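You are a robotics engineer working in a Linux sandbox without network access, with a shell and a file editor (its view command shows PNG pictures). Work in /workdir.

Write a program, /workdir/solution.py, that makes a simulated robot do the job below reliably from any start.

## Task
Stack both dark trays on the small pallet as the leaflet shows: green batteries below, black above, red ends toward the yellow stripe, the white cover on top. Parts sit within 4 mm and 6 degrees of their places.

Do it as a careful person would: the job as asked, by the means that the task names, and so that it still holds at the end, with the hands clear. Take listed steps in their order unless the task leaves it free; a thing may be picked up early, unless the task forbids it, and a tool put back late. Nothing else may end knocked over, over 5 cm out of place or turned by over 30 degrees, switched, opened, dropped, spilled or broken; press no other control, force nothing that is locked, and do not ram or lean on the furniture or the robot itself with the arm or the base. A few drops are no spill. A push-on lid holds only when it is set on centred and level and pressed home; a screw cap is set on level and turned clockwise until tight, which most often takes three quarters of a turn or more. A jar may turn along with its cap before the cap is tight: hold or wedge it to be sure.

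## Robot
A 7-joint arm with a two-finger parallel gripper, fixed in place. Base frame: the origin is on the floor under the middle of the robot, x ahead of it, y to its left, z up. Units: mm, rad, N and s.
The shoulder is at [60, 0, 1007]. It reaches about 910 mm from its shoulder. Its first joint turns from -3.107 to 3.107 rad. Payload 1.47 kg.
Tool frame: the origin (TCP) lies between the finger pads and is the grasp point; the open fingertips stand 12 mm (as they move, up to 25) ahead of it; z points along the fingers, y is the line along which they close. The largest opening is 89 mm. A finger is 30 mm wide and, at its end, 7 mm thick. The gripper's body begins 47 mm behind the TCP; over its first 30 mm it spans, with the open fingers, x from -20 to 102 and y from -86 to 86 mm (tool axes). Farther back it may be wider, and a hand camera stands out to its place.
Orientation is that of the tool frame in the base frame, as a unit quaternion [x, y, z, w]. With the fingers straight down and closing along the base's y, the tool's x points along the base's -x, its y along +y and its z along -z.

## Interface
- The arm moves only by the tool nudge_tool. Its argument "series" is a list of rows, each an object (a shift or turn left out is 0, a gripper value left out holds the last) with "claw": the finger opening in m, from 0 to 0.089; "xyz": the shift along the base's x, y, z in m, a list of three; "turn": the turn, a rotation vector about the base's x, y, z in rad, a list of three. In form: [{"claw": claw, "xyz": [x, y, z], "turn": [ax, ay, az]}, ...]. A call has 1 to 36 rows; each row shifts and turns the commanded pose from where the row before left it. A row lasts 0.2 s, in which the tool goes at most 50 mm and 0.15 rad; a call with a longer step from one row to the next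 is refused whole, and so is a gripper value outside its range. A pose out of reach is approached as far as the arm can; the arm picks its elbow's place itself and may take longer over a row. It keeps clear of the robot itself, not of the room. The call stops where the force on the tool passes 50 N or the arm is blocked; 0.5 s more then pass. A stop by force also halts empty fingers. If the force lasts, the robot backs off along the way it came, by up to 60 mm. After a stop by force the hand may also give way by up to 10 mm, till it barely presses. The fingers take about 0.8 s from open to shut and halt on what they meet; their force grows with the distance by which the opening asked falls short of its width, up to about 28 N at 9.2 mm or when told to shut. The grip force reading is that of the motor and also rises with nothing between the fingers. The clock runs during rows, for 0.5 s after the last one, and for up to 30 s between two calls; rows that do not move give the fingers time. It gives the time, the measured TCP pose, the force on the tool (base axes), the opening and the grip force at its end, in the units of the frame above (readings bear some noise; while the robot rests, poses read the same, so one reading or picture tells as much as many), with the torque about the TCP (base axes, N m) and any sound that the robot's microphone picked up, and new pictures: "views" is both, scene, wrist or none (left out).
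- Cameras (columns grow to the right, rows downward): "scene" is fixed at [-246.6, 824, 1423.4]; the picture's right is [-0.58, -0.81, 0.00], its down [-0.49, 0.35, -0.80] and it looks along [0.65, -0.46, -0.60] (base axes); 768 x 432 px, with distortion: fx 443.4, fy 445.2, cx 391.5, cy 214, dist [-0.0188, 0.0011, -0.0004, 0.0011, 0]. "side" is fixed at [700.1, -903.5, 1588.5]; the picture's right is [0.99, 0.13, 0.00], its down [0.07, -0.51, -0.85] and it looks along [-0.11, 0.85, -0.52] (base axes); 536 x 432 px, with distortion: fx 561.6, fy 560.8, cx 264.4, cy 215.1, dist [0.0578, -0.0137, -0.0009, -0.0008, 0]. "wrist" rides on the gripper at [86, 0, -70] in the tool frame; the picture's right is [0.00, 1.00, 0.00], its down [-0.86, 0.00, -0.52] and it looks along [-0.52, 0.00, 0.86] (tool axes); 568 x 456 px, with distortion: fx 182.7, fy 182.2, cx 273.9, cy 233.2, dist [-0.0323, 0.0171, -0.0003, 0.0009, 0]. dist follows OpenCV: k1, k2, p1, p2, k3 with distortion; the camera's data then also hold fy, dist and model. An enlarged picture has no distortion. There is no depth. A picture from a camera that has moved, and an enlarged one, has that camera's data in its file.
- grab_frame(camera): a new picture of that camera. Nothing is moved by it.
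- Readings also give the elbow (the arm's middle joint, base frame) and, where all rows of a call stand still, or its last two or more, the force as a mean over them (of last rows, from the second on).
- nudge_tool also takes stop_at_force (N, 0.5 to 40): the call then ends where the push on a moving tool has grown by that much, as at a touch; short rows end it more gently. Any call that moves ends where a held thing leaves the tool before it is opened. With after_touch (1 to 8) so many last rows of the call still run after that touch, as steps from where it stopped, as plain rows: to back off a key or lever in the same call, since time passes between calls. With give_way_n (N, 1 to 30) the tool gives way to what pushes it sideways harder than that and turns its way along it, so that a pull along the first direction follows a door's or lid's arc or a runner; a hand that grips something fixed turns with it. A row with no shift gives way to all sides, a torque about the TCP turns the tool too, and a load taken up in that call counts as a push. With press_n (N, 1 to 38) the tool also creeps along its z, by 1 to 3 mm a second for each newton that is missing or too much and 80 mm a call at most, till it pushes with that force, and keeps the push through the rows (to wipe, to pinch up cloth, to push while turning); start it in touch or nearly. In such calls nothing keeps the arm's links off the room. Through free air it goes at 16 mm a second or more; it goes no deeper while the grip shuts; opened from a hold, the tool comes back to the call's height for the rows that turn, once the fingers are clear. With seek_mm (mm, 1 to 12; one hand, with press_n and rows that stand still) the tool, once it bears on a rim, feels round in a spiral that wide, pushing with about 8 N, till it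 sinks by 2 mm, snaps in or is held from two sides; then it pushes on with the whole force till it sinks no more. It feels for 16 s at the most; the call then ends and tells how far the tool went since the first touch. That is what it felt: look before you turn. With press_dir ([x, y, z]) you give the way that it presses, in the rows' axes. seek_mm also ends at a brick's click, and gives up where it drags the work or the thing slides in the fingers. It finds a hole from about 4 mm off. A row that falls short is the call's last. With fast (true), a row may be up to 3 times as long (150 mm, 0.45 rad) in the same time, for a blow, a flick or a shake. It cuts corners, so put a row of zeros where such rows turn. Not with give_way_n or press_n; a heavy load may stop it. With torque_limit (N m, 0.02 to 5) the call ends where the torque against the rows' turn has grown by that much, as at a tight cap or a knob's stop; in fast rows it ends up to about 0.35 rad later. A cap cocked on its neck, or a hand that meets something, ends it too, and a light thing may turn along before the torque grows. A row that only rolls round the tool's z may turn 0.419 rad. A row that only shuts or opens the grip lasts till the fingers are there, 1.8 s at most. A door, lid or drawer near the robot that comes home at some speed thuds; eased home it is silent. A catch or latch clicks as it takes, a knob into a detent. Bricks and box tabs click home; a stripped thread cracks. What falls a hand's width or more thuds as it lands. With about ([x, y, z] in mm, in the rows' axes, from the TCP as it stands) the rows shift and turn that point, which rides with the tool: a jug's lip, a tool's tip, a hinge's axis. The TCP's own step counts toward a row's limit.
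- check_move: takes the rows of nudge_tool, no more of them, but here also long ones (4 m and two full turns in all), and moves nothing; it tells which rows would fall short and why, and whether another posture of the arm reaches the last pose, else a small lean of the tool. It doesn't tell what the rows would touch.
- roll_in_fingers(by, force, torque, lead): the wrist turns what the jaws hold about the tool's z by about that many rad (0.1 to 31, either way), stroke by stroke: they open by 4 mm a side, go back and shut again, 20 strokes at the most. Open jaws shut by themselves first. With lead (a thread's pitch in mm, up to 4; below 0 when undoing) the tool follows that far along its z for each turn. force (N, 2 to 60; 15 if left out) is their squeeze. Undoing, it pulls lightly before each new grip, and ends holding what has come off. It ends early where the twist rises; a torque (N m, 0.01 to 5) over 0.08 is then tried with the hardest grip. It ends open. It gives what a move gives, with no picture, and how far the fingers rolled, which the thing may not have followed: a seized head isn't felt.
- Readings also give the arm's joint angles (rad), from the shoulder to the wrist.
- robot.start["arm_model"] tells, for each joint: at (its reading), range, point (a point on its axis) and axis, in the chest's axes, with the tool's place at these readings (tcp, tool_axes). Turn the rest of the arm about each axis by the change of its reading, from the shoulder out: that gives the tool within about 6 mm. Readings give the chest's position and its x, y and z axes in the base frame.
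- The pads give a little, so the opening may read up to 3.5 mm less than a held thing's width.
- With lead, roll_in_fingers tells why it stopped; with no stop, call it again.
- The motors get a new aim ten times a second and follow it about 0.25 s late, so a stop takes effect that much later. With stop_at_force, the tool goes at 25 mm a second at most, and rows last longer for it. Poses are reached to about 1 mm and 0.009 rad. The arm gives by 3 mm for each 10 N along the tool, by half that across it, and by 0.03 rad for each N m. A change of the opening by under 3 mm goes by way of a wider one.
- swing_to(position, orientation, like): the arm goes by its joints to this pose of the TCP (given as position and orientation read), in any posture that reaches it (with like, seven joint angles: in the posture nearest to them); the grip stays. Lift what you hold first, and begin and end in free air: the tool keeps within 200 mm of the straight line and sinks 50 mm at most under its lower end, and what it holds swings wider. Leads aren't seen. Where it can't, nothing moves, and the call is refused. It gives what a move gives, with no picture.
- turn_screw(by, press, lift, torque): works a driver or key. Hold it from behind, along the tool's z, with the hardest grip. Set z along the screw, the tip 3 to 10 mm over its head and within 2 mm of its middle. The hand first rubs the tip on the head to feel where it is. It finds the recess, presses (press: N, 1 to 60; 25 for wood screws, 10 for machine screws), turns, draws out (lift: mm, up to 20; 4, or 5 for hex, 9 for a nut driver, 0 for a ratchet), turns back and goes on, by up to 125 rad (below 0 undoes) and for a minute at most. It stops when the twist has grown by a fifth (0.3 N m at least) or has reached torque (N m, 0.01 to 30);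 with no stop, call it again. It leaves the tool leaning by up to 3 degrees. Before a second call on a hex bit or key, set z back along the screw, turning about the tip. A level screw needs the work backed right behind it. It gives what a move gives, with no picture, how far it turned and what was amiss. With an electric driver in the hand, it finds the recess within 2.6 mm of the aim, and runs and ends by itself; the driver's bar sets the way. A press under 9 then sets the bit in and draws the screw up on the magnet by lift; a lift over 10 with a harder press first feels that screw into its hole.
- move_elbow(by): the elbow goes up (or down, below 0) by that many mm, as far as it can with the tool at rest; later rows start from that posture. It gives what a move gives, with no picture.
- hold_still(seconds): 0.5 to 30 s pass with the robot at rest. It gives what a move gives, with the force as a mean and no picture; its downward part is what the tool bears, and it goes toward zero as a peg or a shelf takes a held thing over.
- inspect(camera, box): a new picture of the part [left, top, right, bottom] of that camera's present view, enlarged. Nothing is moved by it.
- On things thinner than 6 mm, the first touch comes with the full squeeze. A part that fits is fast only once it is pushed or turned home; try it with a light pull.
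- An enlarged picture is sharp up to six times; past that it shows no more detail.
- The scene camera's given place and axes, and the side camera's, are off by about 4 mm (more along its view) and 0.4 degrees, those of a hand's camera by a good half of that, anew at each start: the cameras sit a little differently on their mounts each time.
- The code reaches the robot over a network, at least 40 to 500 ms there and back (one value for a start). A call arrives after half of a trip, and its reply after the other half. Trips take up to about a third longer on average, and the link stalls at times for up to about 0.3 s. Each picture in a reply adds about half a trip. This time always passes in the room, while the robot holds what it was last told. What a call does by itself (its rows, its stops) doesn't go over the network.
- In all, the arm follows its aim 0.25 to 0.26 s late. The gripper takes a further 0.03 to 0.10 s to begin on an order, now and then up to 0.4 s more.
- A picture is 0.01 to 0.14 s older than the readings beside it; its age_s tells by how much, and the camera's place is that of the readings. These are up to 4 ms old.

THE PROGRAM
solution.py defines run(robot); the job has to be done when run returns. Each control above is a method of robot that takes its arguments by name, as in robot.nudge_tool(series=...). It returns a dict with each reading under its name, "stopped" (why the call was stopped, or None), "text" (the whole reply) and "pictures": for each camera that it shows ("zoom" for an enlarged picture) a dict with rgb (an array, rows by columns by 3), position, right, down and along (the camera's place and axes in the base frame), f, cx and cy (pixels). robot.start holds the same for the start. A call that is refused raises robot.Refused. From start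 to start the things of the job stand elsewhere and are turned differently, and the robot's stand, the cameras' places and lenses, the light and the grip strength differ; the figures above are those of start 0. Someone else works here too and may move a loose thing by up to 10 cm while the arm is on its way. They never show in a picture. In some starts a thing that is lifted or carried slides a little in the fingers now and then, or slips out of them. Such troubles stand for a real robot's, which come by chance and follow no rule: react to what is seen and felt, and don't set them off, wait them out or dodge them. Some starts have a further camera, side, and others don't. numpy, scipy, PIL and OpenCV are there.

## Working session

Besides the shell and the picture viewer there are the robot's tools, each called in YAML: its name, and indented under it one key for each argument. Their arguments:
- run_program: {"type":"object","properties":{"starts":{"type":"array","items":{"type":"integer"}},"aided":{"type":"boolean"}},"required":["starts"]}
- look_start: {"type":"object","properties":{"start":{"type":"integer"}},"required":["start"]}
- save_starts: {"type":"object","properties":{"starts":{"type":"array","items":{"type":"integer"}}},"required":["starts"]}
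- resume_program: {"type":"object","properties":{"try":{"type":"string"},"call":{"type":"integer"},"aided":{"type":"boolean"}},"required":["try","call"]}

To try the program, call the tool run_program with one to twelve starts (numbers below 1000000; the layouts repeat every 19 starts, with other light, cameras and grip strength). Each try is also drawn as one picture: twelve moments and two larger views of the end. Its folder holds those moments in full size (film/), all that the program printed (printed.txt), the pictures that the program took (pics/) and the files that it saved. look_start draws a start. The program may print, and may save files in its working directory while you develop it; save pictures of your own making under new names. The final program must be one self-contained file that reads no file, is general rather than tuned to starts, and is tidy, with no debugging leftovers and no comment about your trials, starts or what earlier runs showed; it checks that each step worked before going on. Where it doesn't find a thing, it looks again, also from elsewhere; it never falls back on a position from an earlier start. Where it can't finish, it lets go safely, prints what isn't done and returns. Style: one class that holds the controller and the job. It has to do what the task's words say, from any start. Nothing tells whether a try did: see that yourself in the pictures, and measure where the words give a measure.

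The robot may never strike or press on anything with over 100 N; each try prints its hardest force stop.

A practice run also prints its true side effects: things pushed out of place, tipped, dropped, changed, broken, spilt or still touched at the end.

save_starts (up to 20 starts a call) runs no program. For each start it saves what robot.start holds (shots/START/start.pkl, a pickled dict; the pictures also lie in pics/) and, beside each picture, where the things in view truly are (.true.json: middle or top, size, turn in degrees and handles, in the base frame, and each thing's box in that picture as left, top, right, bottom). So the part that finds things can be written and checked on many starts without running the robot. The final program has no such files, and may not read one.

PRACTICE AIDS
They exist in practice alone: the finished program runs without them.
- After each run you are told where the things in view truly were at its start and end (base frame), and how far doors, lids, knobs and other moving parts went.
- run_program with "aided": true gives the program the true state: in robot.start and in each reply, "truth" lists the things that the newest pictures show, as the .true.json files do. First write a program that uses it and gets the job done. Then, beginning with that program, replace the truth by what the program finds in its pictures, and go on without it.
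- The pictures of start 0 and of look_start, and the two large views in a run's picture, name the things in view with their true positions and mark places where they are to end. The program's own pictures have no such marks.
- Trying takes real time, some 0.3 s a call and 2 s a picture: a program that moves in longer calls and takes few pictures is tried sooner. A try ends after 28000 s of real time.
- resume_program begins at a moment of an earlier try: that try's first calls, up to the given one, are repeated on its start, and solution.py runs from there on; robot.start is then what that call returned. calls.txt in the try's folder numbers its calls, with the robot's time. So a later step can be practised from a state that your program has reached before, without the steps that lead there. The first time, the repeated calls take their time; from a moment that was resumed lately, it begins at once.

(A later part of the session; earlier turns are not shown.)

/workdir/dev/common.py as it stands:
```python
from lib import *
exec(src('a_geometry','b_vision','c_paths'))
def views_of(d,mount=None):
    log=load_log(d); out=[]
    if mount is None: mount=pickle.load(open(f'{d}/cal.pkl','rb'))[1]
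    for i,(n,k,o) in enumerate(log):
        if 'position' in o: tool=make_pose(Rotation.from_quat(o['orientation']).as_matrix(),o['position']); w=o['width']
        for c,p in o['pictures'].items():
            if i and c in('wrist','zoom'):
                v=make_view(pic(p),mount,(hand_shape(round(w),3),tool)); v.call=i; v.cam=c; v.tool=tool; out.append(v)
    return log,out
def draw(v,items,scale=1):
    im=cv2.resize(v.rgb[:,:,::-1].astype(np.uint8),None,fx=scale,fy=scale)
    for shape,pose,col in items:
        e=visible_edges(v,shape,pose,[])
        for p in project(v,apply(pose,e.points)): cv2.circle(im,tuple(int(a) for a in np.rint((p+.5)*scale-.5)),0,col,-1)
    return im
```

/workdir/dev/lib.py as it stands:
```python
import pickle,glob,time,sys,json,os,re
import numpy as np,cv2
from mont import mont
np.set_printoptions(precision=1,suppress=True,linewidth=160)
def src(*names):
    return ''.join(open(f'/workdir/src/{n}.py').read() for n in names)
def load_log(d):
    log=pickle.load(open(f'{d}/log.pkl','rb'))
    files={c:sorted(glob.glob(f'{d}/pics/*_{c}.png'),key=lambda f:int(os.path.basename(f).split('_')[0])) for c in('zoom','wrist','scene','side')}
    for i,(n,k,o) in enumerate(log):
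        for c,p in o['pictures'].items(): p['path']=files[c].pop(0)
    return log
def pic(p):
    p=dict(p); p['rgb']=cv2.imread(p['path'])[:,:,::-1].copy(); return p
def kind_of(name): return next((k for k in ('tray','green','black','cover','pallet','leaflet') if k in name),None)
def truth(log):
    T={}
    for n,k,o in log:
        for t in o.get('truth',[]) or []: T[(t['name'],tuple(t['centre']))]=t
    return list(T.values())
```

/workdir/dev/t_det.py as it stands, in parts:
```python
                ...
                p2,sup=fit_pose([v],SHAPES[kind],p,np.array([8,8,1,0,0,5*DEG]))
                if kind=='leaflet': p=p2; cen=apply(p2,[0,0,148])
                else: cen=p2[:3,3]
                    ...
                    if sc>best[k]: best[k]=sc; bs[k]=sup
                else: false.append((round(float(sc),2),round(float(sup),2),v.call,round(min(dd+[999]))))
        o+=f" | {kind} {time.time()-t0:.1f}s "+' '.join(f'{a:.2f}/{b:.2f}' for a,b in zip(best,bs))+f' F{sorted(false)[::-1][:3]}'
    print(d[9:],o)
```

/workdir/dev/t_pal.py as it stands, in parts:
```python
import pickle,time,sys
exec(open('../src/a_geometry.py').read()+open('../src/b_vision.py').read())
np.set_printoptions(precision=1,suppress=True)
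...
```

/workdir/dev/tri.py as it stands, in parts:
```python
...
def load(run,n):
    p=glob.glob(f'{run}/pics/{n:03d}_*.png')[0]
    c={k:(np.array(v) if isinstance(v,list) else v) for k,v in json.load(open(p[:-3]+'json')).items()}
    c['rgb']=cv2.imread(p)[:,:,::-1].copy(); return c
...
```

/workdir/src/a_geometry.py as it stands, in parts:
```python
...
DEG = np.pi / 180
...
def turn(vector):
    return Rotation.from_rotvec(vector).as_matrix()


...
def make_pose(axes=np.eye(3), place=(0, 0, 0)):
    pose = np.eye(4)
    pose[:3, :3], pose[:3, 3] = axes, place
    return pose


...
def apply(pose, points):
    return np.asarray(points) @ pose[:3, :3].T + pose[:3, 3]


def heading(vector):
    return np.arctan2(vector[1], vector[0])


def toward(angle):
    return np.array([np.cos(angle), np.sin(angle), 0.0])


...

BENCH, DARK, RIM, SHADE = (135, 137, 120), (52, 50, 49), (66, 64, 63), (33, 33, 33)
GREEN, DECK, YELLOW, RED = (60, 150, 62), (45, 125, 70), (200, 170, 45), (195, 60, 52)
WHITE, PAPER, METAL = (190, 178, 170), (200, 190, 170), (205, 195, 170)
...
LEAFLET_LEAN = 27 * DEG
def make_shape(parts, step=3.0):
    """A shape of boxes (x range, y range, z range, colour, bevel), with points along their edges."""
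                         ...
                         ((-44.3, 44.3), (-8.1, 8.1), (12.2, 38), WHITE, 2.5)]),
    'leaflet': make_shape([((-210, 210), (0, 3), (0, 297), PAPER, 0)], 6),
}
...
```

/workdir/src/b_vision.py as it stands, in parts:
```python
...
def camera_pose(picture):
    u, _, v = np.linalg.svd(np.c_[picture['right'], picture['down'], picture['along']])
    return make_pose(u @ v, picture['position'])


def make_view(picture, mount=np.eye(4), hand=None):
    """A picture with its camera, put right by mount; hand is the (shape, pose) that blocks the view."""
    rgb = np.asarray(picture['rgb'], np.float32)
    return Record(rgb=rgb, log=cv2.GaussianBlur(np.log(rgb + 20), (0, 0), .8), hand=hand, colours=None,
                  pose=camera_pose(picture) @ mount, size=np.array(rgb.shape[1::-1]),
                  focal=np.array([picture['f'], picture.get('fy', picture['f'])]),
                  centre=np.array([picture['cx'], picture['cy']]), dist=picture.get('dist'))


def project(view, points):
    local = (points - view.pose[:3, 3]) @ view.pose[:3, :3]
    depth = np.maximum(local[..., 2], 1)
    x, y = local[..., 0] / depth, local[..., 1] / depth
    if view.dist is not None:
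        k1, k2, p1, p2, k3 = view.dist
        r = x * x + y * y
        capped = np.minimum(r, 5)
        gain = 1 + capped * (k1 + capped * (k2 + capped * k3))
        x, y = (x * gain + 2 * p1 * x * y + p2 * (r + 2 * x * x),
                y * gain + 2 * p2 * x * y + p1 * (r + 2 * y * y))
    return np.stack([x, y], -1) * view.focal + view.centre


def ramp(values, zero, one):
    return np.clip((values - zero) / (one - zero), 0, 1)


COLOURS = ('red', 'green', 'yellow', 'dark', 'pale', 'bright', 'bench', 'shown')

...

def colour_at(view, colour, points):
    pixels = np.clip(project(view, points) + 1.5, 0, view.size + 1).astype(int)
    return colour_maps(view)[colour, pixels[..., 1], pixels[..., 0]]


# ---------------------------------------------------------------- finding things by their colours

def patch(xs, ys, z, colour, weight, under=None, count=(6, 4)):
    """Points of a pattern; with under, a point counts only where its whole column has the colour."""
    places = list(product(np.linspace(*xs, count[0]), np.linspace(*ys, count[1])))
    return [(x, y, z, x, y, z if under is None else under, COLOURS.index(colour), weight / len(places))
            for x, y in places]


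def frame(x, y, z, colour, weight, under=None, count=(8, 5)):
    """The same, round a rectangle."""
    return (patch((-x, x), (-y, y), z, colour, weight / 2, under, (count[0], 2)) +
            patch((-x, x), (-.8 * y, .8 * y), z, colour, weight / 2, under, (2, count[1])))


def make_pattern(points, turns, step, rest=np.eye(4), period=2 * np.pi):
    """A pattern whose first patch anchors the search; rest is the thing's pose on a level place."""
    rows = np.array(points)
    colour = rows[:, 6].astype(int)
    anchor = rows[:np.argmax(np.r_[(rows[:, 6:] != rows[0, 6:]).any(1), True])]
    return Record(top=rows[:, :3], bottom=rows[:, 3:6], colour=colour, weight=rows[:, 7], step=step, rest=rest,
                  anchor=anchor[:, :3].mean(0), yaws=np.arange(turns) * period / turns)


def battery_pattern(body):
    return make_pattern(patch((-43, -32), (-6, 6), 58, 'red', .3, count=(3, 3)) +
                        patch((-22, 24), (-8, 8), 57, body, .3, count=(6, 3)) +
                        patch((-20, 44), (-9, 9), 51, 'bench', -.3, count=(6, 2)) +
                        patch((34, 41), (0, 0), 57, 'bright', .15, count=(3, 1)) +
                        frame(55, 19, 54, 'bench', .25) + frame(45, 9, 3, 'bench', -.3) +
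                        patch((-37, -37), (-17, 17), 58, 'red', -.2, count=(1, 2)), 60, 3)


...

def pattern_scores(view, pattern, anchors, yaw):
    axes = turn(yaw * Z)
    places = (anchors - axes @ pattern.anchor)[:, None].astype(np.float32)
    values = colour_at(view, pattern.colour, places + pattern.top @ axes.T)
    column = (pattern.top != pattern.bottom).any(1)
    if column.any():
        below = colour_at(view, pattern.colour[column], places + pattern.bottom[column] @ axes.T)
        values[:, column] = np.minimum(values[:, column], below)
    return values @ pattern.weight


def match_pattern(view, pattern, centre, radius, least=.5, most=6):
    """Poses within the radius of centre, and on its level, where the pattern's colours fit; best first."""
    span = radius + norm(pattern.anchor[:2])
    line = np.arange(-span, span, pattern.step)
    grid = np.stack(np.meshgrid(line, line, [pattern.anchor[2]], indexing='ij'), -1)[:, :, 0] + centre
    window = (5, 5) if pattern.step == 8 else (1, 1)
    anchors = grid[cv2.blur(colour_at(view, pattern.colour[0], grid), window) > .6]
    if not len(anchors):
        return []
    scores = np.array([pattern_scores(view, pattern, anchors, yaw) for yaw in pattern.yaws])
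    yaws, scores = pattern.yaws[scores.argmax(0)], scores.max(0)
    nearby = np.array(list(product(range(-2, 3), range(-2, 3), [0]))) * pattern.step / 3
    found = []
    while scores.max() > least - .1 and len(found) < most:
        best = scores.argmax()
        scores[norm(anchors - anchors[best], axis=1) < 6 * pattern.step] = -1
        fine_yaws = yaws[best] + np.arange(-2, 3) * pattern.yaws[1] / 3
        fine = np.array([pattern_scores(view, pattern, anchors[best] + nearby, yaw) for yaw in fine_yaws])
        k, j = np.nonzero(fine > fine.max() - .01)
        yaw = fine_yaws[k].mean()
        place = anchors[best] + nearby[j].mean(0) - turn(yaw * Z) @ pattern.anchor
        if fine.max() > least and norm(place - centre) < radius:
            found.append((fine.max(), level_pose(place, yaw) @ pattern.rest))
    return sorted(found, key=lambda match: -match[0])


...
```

View /workdir/v/m.png

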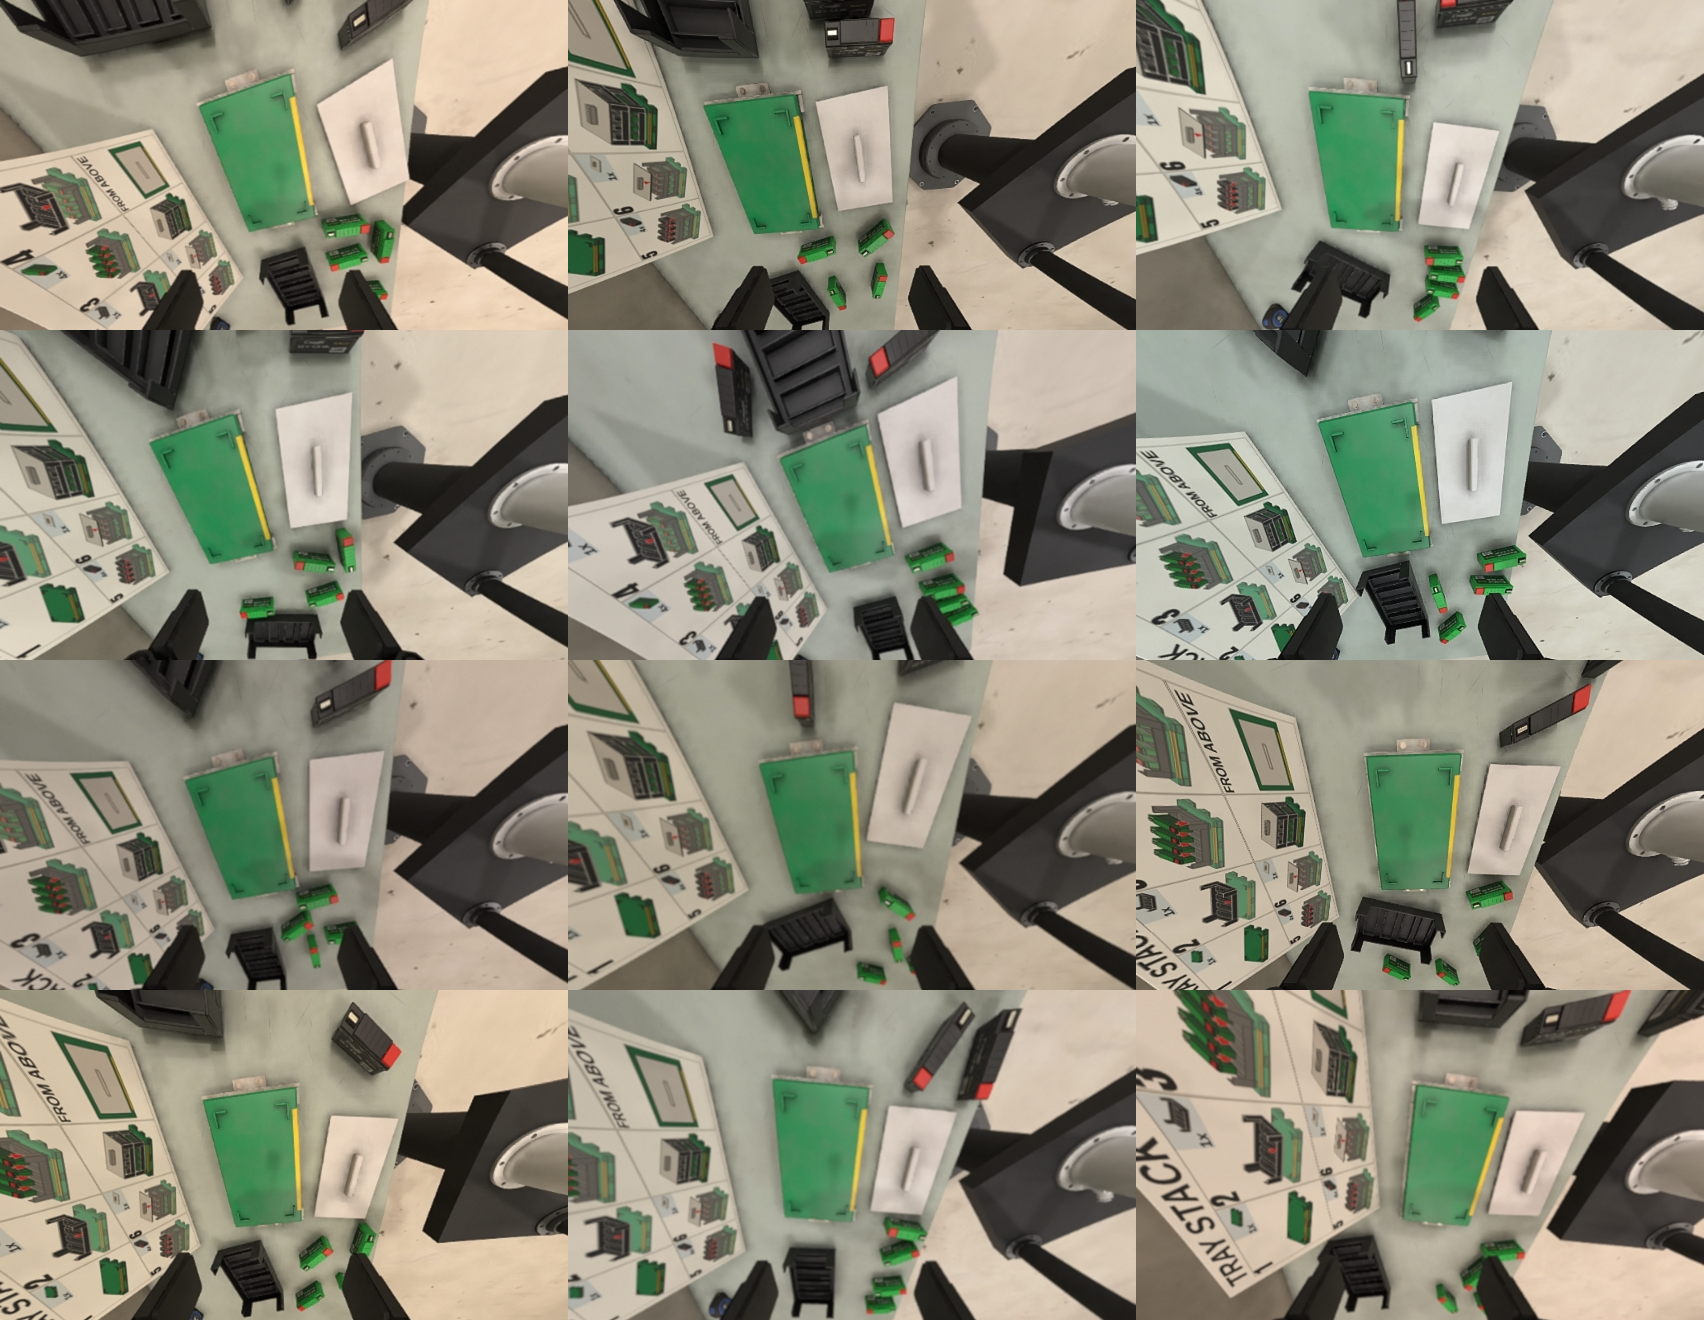

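View /workdir/v/m2.png

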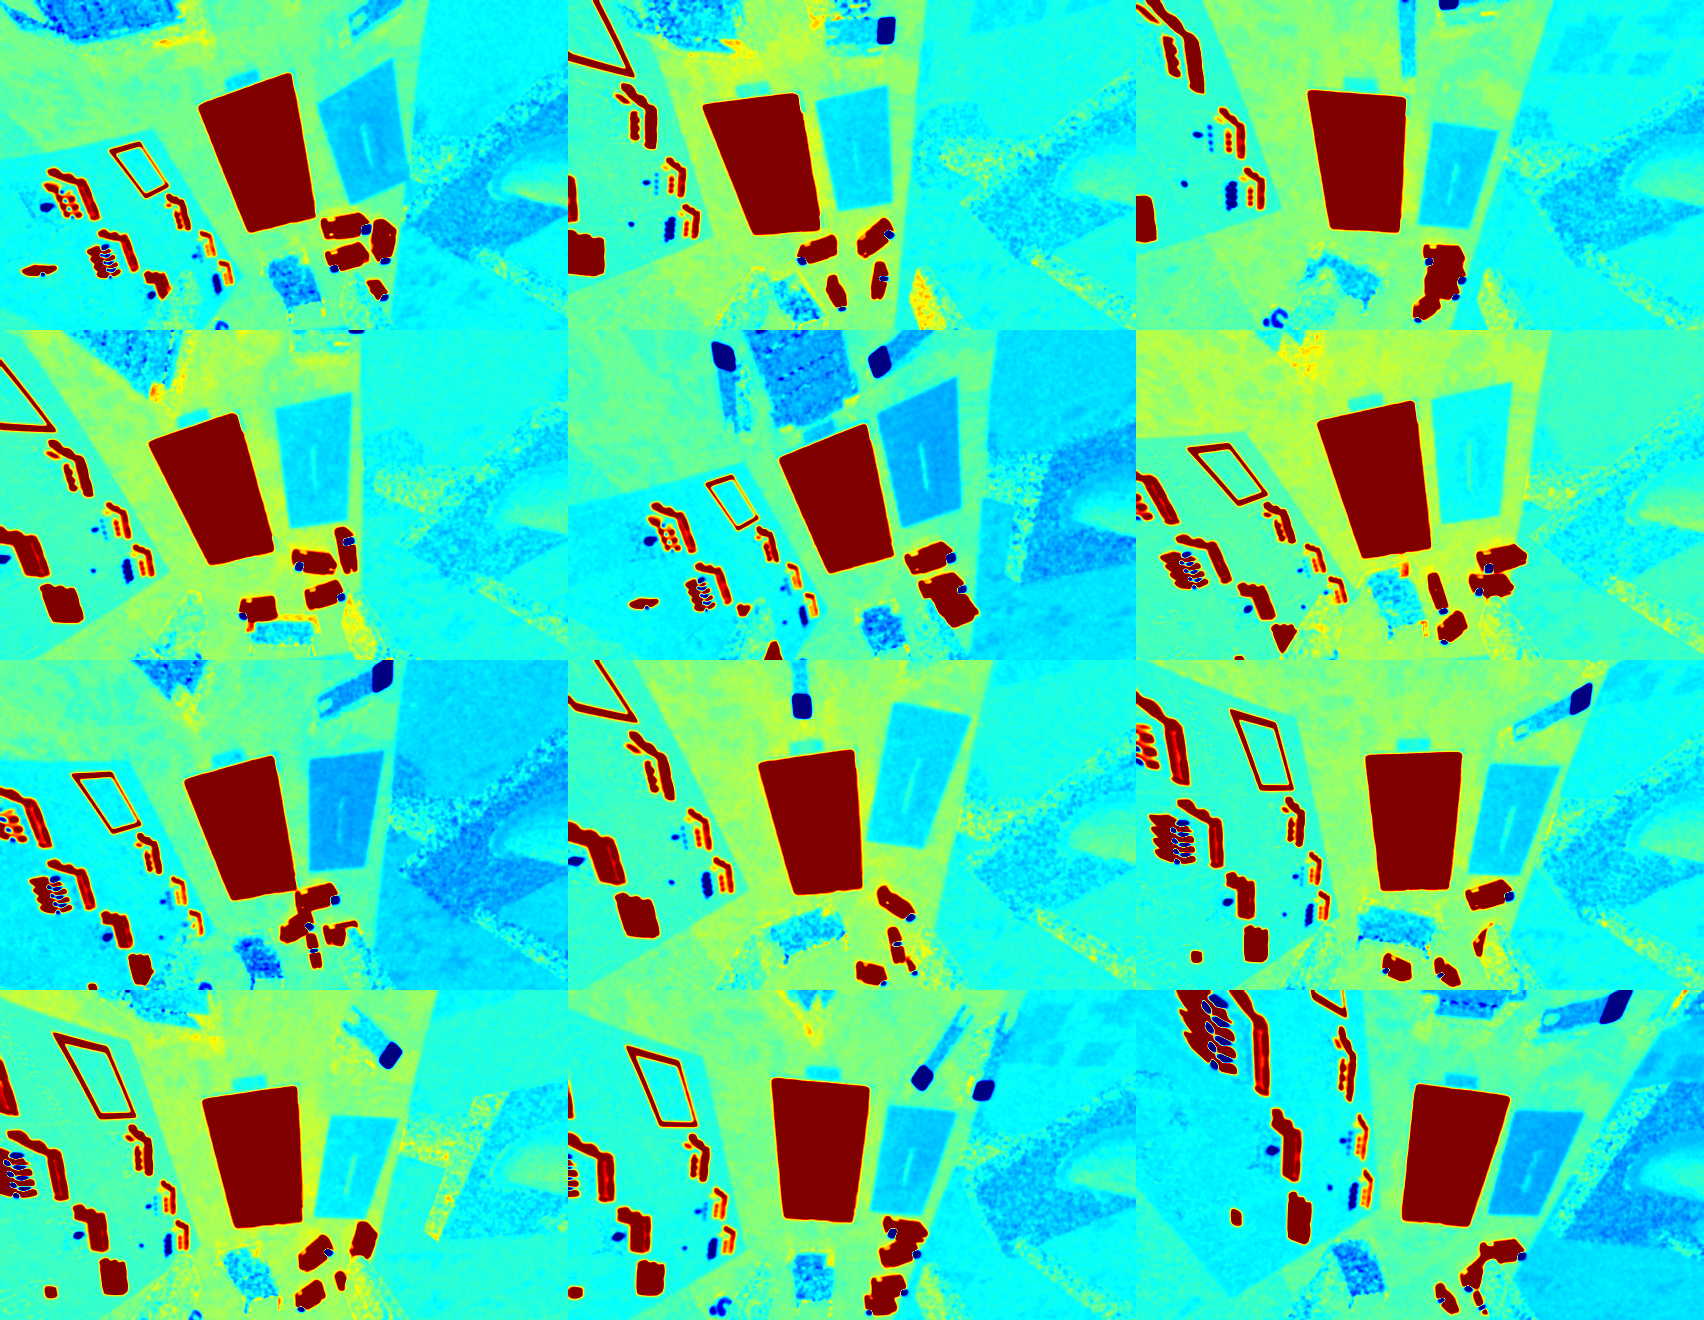

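```bash
cd /workdir; python3 - <<'E'
s=open('src/b_vision.py').read()
a=s.index("def make_view"); b=s.index("def project")
s=s[:a]+'''def make_view(picture, mount=np.eye(4), hand=None, bench=BENCH):
    """A picture with its camera, put right by mount.

    hand is the (shape, pose) that blocks the view, bench the bench's colour as this camera sees it.
    """
    rgb = np.asarray(picture['rgb'], np.float32)
    return Record(rgb=rgb, log=cv2.GaussianBlur(np.log(rgb + 20), (0, 0), .8), hand=hand, bench=bench, colours=None,
                  pose=camera_pose(picture) @ mount, size=np.array(rgb.shape[1::-1]),
                  focal=np.array([picture['f'], picture.get('fy', picture['f'])]),
                  centre=np.array([picture['cx'], picture['cy']]), dist=picture.get('dist'))


'''+s[b:]
a=s.index("COLOURS = "); b=s.index("def colour_at")
s=s[:a]+'''COLOURS = ('red', 'green', 'yellow', 'dark', 'white', 'paper', 'bright', 'bench', 'shown')


def colour_maps(view):
    """For each of COLOURS a map of how well each pixel belongs to it, judged against the bench's colour."""
    if view.colours is None:
        shown = np.ones(view.rgb.shape[:2], np.uint8)
        if view.hand:
            shape, pose = view.hand
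            for low, high in zip(shape.low, shape.high):
                outline = project(view, apply(pose, list(product(*np.linspace(low, high, 5).T))))
                cv2.fillConvexPoly(shown, cv2.convexHull(outline.clip(-3000, 3000).astype(np.int32)), 0)
        r, g, b = ((cv2.GaussianBlur(view.rgb, (0, 0), .6) + 4) / np.add(view.bench, 4)).transpose(2, 0, 1)
        tint, warmth = (cv2.GaussianBlur(np.log(ratio), (0, 0), .8) for ratio in (g / np.sqrt(r * b), r / b))
        plain = (shown > 0) & (g > .6) & (abs(tint) < .015) & (abs(warmth) < .06)
        exposure = np.median(g[plain]) if plain.sum() > 4000 else 1
        light = (r + g + b) / 3 / exposure
        maps = dict(red=ramp(r / np.maximum(g, b), 1.35, 1.8),
                    green=ramp(g / np.maximum(r, b), 1.1, 1.25),
                    yellow=ramp(np.minimum(r, 1.2 * g) / b, 1.6, 2.2) * ramp(g / r, 1.3, 1.1),
                    dark=ramp(np.maximum(np.maximum(r, g), b) / exposure, .68, .52) * ramp(tint, .3, .15),
                    white=ramp(abs(tint + .06), .04, .02) * ramp(light, .7, .9) * ramp(warmth, .11, .06),
                    paper=ramp(abs(tint + .04), .028, .018) * ramp(light, .6, .75),
                    bright=ramp(light, .7, 1.1) * ramp(abs(tint), .3, .15),
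                    bench=ramp(tint, -.024, -.012) * ramp(tint, .08, .05) * ramp(light, .45, .6), shown=shown)
        view.colours = np.pad(np.array([maps[name] * shown for name in COLOURS], np.float32),
                              ((0, 0), (1, 1), (1, 1)))
    return view.colours


'''+s[b:]
a=s.index("def battery_pattern"); b=s.index("def pattern_scores")
s=s[:a]+'''def battery_pattern(body, other):
    return make_pattern(patch((-43, -32), (-6, 6), 58, 'red', .3, count=(3, 3)) +
                        patch((-22, 24), (-8, 8), 57, body, .35, count=(6, 3)) +
                        patch((-22, 24), (-8, 8), 57, other, -.35, count=(4, 2)) +
                        patch((-20, 44), (-9, 9), 51, 'bench', -.3, count=(6, 2)) +
                        patch((34, 41), (0, 0), 57, 'bright', .15, count=(3, 1)) +
                        frame(55, 19, 54, 'bench', .2) + frame(45, 9, 3, 'bench', -.3) +
                        patch((-37, -37), (-17, 17), 58, 'red', -.2, count=(1, 2)), 60, 3)


def leaflet_pattern():
    rest = make_pose(turn(-LEAFLET_LEAN * X))
    rows = np.array(patch((-203, 203), (7, 7), 0, 'paper', .5, count=(14, 1)) +
                    patch((-203, 203), (20, 120), 0, 'paper', .5, count=(2, 8)) +
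                    patch((-200, 200), (-9, -9), 0, 'bench', .3, count=(14, 1)) +
                    patch((-200, 200), (-9, -9), 0, 'paper', -.3, count=(14, 1)) +
                    patch((-220, 220), (20, 120), 0, 'paper', -.5, count=(2, 8)))
    rows[:, :3] = rows[:, 3:6] = apply(rest, rows[:, [0, 2, 1]])
    return make_pattern(rows, 90, 10, rest)


PATTERNS = {
    'pallet': [make_pattern(patch((-90, 90), (-75, -75), 41, 'yellow', .4, count=(9, 1)) +
                            frame(120, 60, 40, 'green', .3) + patch((-90, 90), (-40, 40), 40, 'green', .3) +
                            frame(140, 90, 40, 'green', -.5, under=20) +
                            patch((-108, 108), (-75, -75), 41, 'yellow', -.1, count=(2, 1)), 90, 5)],
    'tray': [make_pattern(patch((-80, 80), (-40, 40), 20, 'dark', .3) +
                          frame(104, 59, 33, 'dark', .5, under=10) +
                          patch((-107, 107), (-62, 62), 75, 'dark', .2, under=45, count=(2, 2)) +
                          frame(119, 74, 33, 'dark', -.6, under=8), 24, 11, period=np.pi, spread=4)],
    'cover': [make_pattern(patch((-80, 80), (-40, 40), 12, 'white', .4) + frame(104, 59, 12, 'white', .6) +
                           frame(117, 72, 12, 'white', -.7), 24, 11, period=np.pi, spread=4)],
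    'green': [battery_pattern('green', 'dark')],
    'black': [battery_pattern('dark', 'green')],
    'leaflet': [leaflet_pattern()],
}


'''+s[b:]
s=s.replace('''def make_pattern(points, turns, step, rest=np.eye(4), period=2 * np.pi):
    """A pattern whose first patch anchors the search; rest is the thing's pose on a level place."""''','''def make_pattern(points, turns, step, rest=np.eye(4), period=2 * np.pi, spread=1):
    """A pattern whose first patch, spread steps wide, anchors the search; rest is the thing's pose on a level place."""''')
s=s.replace("anchor=anchor[:, :3].mean(0), yaws","spread=spread, anchor=anchor[:, :3].mean(0), yaws")
s=s.replace("""    window = (5, 5) if pattern.step == 8 else (1, 1)
    anchors = grid[cv2.blur(colour_at(view, pattern.colour[0], grid), window) > .6]""","""    anchors = grid[cv2.blur(colour_at(view, pattern.colour[0], grid), (pattern.spread,) * 2) > .6]""")
s=s.replace("scores.max() > least - .1","scores.max() > least - .2")
s=s.replace('''# ---------------------------------------------------------------- finding things by their colours
''','''def bench_colour(views, pallet):
    """The bench's colour in these views, taken round the pallet."""
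    points = apply(pallet, [(x, y, 0) for x, y in product(range(-180, 181, 15), range(-60, 136, 15))
                            if abs(x) > 160 or y > 100])
    samples = []
    for view in views:
        pixels = project(view, points).astype(int)
        pixels = pixels[((pixels >= 0) & (pixels < view.size)).all(1)]
        samples += list(cv2.blur(view.rgb, (5, 5))[pixels[:, 1], pixels[:, 0]] + 4)
    samples = np.array(samples)
    samples = samples[samples.min(1) > .7 * np.percentile(samples.min(1), 75)]
    red, blue = np.median(samples[:, [0, 2]] / samples[:, 1:2], 0)
    return np.median(samples[:, 1]) * np.array([red, 1, blue]) - 4


# ---------------------------------------------------------------- finding things by their colours
''')
open('src/b_vision.py','w').write(s)
s=open('src/a_geometry.py').read()
s=s.replace("BENCH, DARK, RIM, SHADE = (135, 137, 120)","BENCH, DARK, RIM, SHADE = (150, 150, 135)")
s=s.replace("""make_shape([((-210, 210), (0, 3), (0, 297), PAPER, 0)], 6),""","""make_shape([((-210, 210), (0, 60), (0, 297), PAPER, 0),
                           ((-210, 210), (60, 170), (30, 225), PAPER, 0)], 8),""")
open('src/a_geometry.py','w').write(s)
s=open('dev/common.py').read()
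s=s.replace("    return log,out","    b=bench_colour(out[:6],pickle.load(open(f'{d}/cal.pkl','rb'))[0])\n    for v in out: v.bench=b\n    return log,out")
open('dev/common.py','w').write(s)
s=open('dev/t_det.py').read()
s=s.replace("if kind=='leaflet': p=p2; cen=apply(p2,[0,0,148])","if kind=='leaflet': p2=p; cen=p[:3,3]+96*toward(heading(p[:3,0])+np.pi/2)").replace("420,.3)","420,.5)").replace("[::-1][:3]","[::-1][:2]")
s=s.replace("else: false.append((round(float(sc),2),round(float(sup),2),v.call,round(min(dd+[999]))))","else: false.append((round(float(sc),2),round(float(sup),2),v.call,round(min(dd+[999])))+((cen[:2].round().tolist(),round(heading(p[:3,0])/DEG)) if kind=='leaflet' else ()))")
open('dev/t_det.py','w').write(s)
E
cd dev; python3 t_det.py green,black & python3 t_det.py tray,cover > /tmp/o2; wait; cat /tmp/o2;  python3 t_det.py leaflet
```

```text
start20  | green 4.8s 0.96/0.81 0.90/0.65 0.91/0.79 0.94/0.82 F[(0.67, 0.35, 19, 26)] | black 3.7s 0.93/0.74 0.95/0.72 0.96/0.82 0.87/0.71 F[(0.63, 0.3, 21, 647)]
start21  | green 4.3s 0.98/0.78 1.00/0.73 1.00/0.94 0.93/0.80 F[] | black 4.2s 0.90/0.73 0.89/0.66 0.93/0.72 0.88/0.66 F[(0.76, 0.41, 15, 18), (0.66, 0.48, 15, 48)]
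start22  | green 4.3s 0.92/0.59 0.98/0.86 0.98/0.64 0.94/0.68 F[(0.72, 0.44, 19, 17), (0.71, 0.45, 19, 15)] | black 3.6s 0.86/0.74 0.97/0.77 0.85/0.70 0.94/0.76 F[(0.51, 0.39, 15, 24)]
start23  | green 3.9s 0.91/0.56 0.96/0.66 0.97/0.72 0.92/0.80 F[] | black 3.5s 0.94/0.72 0.91/0.80 0.93/0.69 0.80/0.71 F[(0.56, 0.25, 21, 310), (0.53, 0.44, 21, 582)]
start25  | green 4.5s 0.93/0.73 0.92/0.74 0.93/0.72 0.82/0.75 F[(0.69, 0.35, 19, 23), (0.55, 0.4, 21, 14)] | black 4.3s 0.93/0.70 0.89/0.85 0.92/0.77 0.94/0.85 F[(0.63, 0.34, 21, 446), (0.61, 0.38, 15, 68)]
start27  | green 4.2s 0.87/0.90 0.97/0.71 0.90/0.65 1.00/0.88 F[(0.57, 0.46, 19, 9)] | black 3.4s 0.93/0.69 0.98/0.87 0.91/0.68 0.87/0.87 F[(0.5, 0.28, 23, 546)]
start28  | green 4.1s 0.98/0.70 0.96/0.70 0.99/0.75 0.98/0.74 F[(0.72, 0.45, 23, 10)] | black 3.8s 0.93/0.67 0.82/0.68 0.95/0.70 0.88/0.71 F[]
start30  | green 4.4s 0.90/0.70 0.94/0.70 0.95/0.77 0.86/0.75 F[(0.58, 0.31, 15, 378), (0.5, 0.2, 17, 372)] | black 3.2s 0.94/0.70 0.78/0.61 0.88/0.76 0.86/0.71 F[(0.75, 0.51, 15, 5)]
start31  | green 4.1s 0.93/0.72 0.97/0.76 0.94/0.71 0.98/0.73 F[(0.69, 0.31, 17, 51)] | black 3.9s 0.91/0.96 0.94/0.89 0.94/0.75 0.84/0.78 F[(0.51, 0.28, 23, 277)]
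start34  | green 3.7s 0.96/0.73 0.92/0.80 0.92/0.86 1.00/0.75 F[] | black 3.1s 0.93/0.89 0.96/0.69 0.86/0.75 0.94/0.86 F[]
start35  | green 4.6s 0.94/0.50 0.90/0.60 0.96/0.71 0.99/0.65 F[] | black 4.2s 0.93/0.77 0.86/0.64 0.93/0.80 0.87/0.70 F[(0.57, 0.24, 21, 282)]
start36  | green 3.9s 0.96/0.70 0.93/0.69 0.90/0.74 0.99/0.66 F[] | black 3.9s 0.90/0.69 0.81/0.75 0.82/0.61 0.95/0.80 F[(0.6, 0.23, 19, 541), (0.56, 0.29, 17, 570)]
start0  | green 5.5s 0.96/0.78 0.95/0.73 1.00/0.91 1.00/0.71 F[] | black 3.9s 0.97/0.83 0.93/0.58 0.95/0.82 0.95/0.83 F[(0.51, 0.24, 19, 61)]
start20  | tray 14.5s 0.91/0.66 0.91/0.54 F[(0.72, 0.1, 23, 406), (0.67, 0.08, 21, 419)] | cover 3.6s 0.99/0.66 F[(0.6, 0.31, 21, 53), (0.57, 0.37, 19, 60)]
start21  | tray 14.3s 0.88/0.68 0.90/0.59 F[(0.69, 0.23, 23, 615), (0.65, 0.13, 19, 662)] | cover 3.3s 1.00/0.76 F[(0.58, 0.31, 17, 70), (0.56, 0.44, 21, 65)]
start22  | tray 14.7s 0.93/0.56 0.92/0.61 F[(0.69, 0.16, 23, 604), (0.65, 0.1, 19, 631)] | cover 2.6s 1.00/0.96 F[(0.55, 0.25, 19, 64), (0.54, 0.31, 19, 63)]
start23  | tray 12.8s 0.87/0.40 0.90/0.65 F[(0.7, 0.1, 23, 477), (0.68, 0.26, 23, 396)] | cover 2.7s 1.00/0.99 F[(0.65, 0.3, 17, 71), (0.58, 0.24, 17, 66)]
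start25  | tray 11.2s 0.91/0.66 0.78/0.50 F[(0.64, 0.21, 23, 437), (0.63, 0.11, 21, 410)] | cover 3.2s 1.00/0.67 F[(0.77, 0.49, 15, 11), (0.59, 0.4, 21, 60)]
start27  | tray 12.9s 0.87/0.66 0.92/0.65 F[(0.7, 0.15, 23, 527), (0.7, 0.14, 23, 475)] | cover 3.9s 1.00/0.72 F[(0.59, 0.25, 17, 61), (0.56, 0.32, 17, 68)]
start28  | tray 13.8s 0.90/0.62 0.92/0.65 F[(0.69, 0.1, 23, 527), (0.67, 0.07, 21, 561)] | cover 2.2s 1.00/0.96 F[(0.58, 0.35, 21, 57), (0.58, 0.31, 17, 72)]
start30  | tray 10.9s 0.88/0.47 0.88/0.49 F[(0.68, 0.22, 23, 530), (0.64, 0.22, 23, 492)] | cover 1.8s 1.00/0.67 F[(0.69, 0.66, 15, 13), (0.56, 0.24, 17, 64)]
start31  | tray 9.2s 0.90/0.61 0.88/0.60 F[(0.72, 0.08, 21, 468), (0.68, 0.12, 23, 461)] | cover 1.6s 1.00/0.51 F[(0.78, 0.55, 15, 11), (0.55, 0.25, 17, 62)]
start34  | tray 8.4s 0.91/0.70 0.90/0.60 F[(0.65, 0.13, 23, 565), (0.63, 0.18, 23, 397)] | cover 1.3s 1.00/0.67 F[(0.59, 0.22, 21, 60), (0.52, 0.35, 17, 76)]
start35  | tray 9.2s 0.90/0.57 0.89/0.48 F[(0.87, 0.67, 19, 12), (0.7, 0.1, 21, 523)] | cover 1.6s 1.00/0.67 F[(0.91, 0.77, 17, 12), (0.54, 0.32, 17, 76)]
start36  | tray 6.9s 0.90/0.53 0.88/0.54 F[(0.69, 0.12, 15, 419), (0.66, 0.06, 23, 610)] | cover 1.9s 1.00/0.49 F[(0.64, 0.29, 19, 29), (0.61, 0.25, 19, 39)]
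start0  | tray 10.3s 0.89/0.69 0.92/0.62 F[(0.69, 0.14, 23, 558), (0.65, 0.23, 23, 372)] | cover 1.6s 1.00/0.72 F[(0.59, 0.33, 17, 68), (0.55, 0.21, 17, 62)]
start20  | leaflet 19.8s 1.28/0.59 F[(0.89, 0.24, 21, 722, [-14.0, 738.0], 43), (0.87, 0.32, 17, 99, [604.0, 592.0], -41)]
start21  | leaflet 23.7s 0.94/0.62 F[(1.04, 0.09, 23, 762, [87.0, 389.0], 135), (0.99, 0.15, 21, 815, [20.0, 457.0], 136)]
start22  | leaflet 23.6s 0.88/0.68 F[(1.05, 0.15, 23, 773, [40.0, 365.0], 135), (0.9, 0.22, 21, 843, [-60.0, 466.0], 135)]
start23  | leaflet 22.2s 1.08/0.59 F[(0.93, 0.12, 21, 870, [21.0, 385.0], 137), (0.9, 0.12, 17, 728, [240.0, 157.0], 136)]
start25  | leaflet 20.3s 1.24/0.55 F[(0.92, 0.09, 17, 642, [184.0, 12.0], 89), (0.88, 0.25, 21, 733, [518.0, 584.0], -2)]
start27  | leaflet 26.4s 1.11/0.58 F[(0.93, 0.58, 19, 106, [776.0, 534.0], -35), (0.87, 0.17, 21, 833, [-139.0, 700.0], 42)]
start28  | leaflet 26.0s 1.10/0.64 F[(0.93, 0.5, 19, 97, [794.0, 486.0], -45), (0.93, 0.18, 21, 673, [154.0, 189.0], 136)]
start30  | leaflet 23.3s 1.05/0.27 F[(0.96, 0.08, 21, 988, [-180.0, 705.0], 49), (0.94, 0.08, 17, 732, [155.0, 175.0], 136)]
start31  | leaflet 19.9s 1.09/0.38 F[(0.9, 0.07, 17, 739, [-36.0, 303.0], 135), (0.88, 0.19, 15, 689, [177.0, 88.0], 135)]
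start34  | leaflet 23.0s 1.07/0.22 F[(0.95, 0.38, 21, 917, [391.0, 689.0], -2), (0.94, 0.12, 17, 685, [236.0, 50.0], 91)]
start35  | leaflet 20.8s 1.30/0.60 F[(0.96, 0.11, 23, 823, [-189.0, 523.0], 136), (0.92, 0.09, 23, 789, [-142.0, 477.0], 137)]
start36  | leaflet 22.0s 1.19/0.37 F[(0.91, 0.11, 21, 782, [143.0, 424.0], 89), (0.89, 0.03, 23, 867, [139.0, 556.0], 88)]
start0  | leaflet 24.9s 1.14/0.57 F[(0.98, 0.1, 17, 702, [217.0, 190.0], 135), (0.92, 0.1, 21, 836, [-1.0, 413.0], 134)]
```

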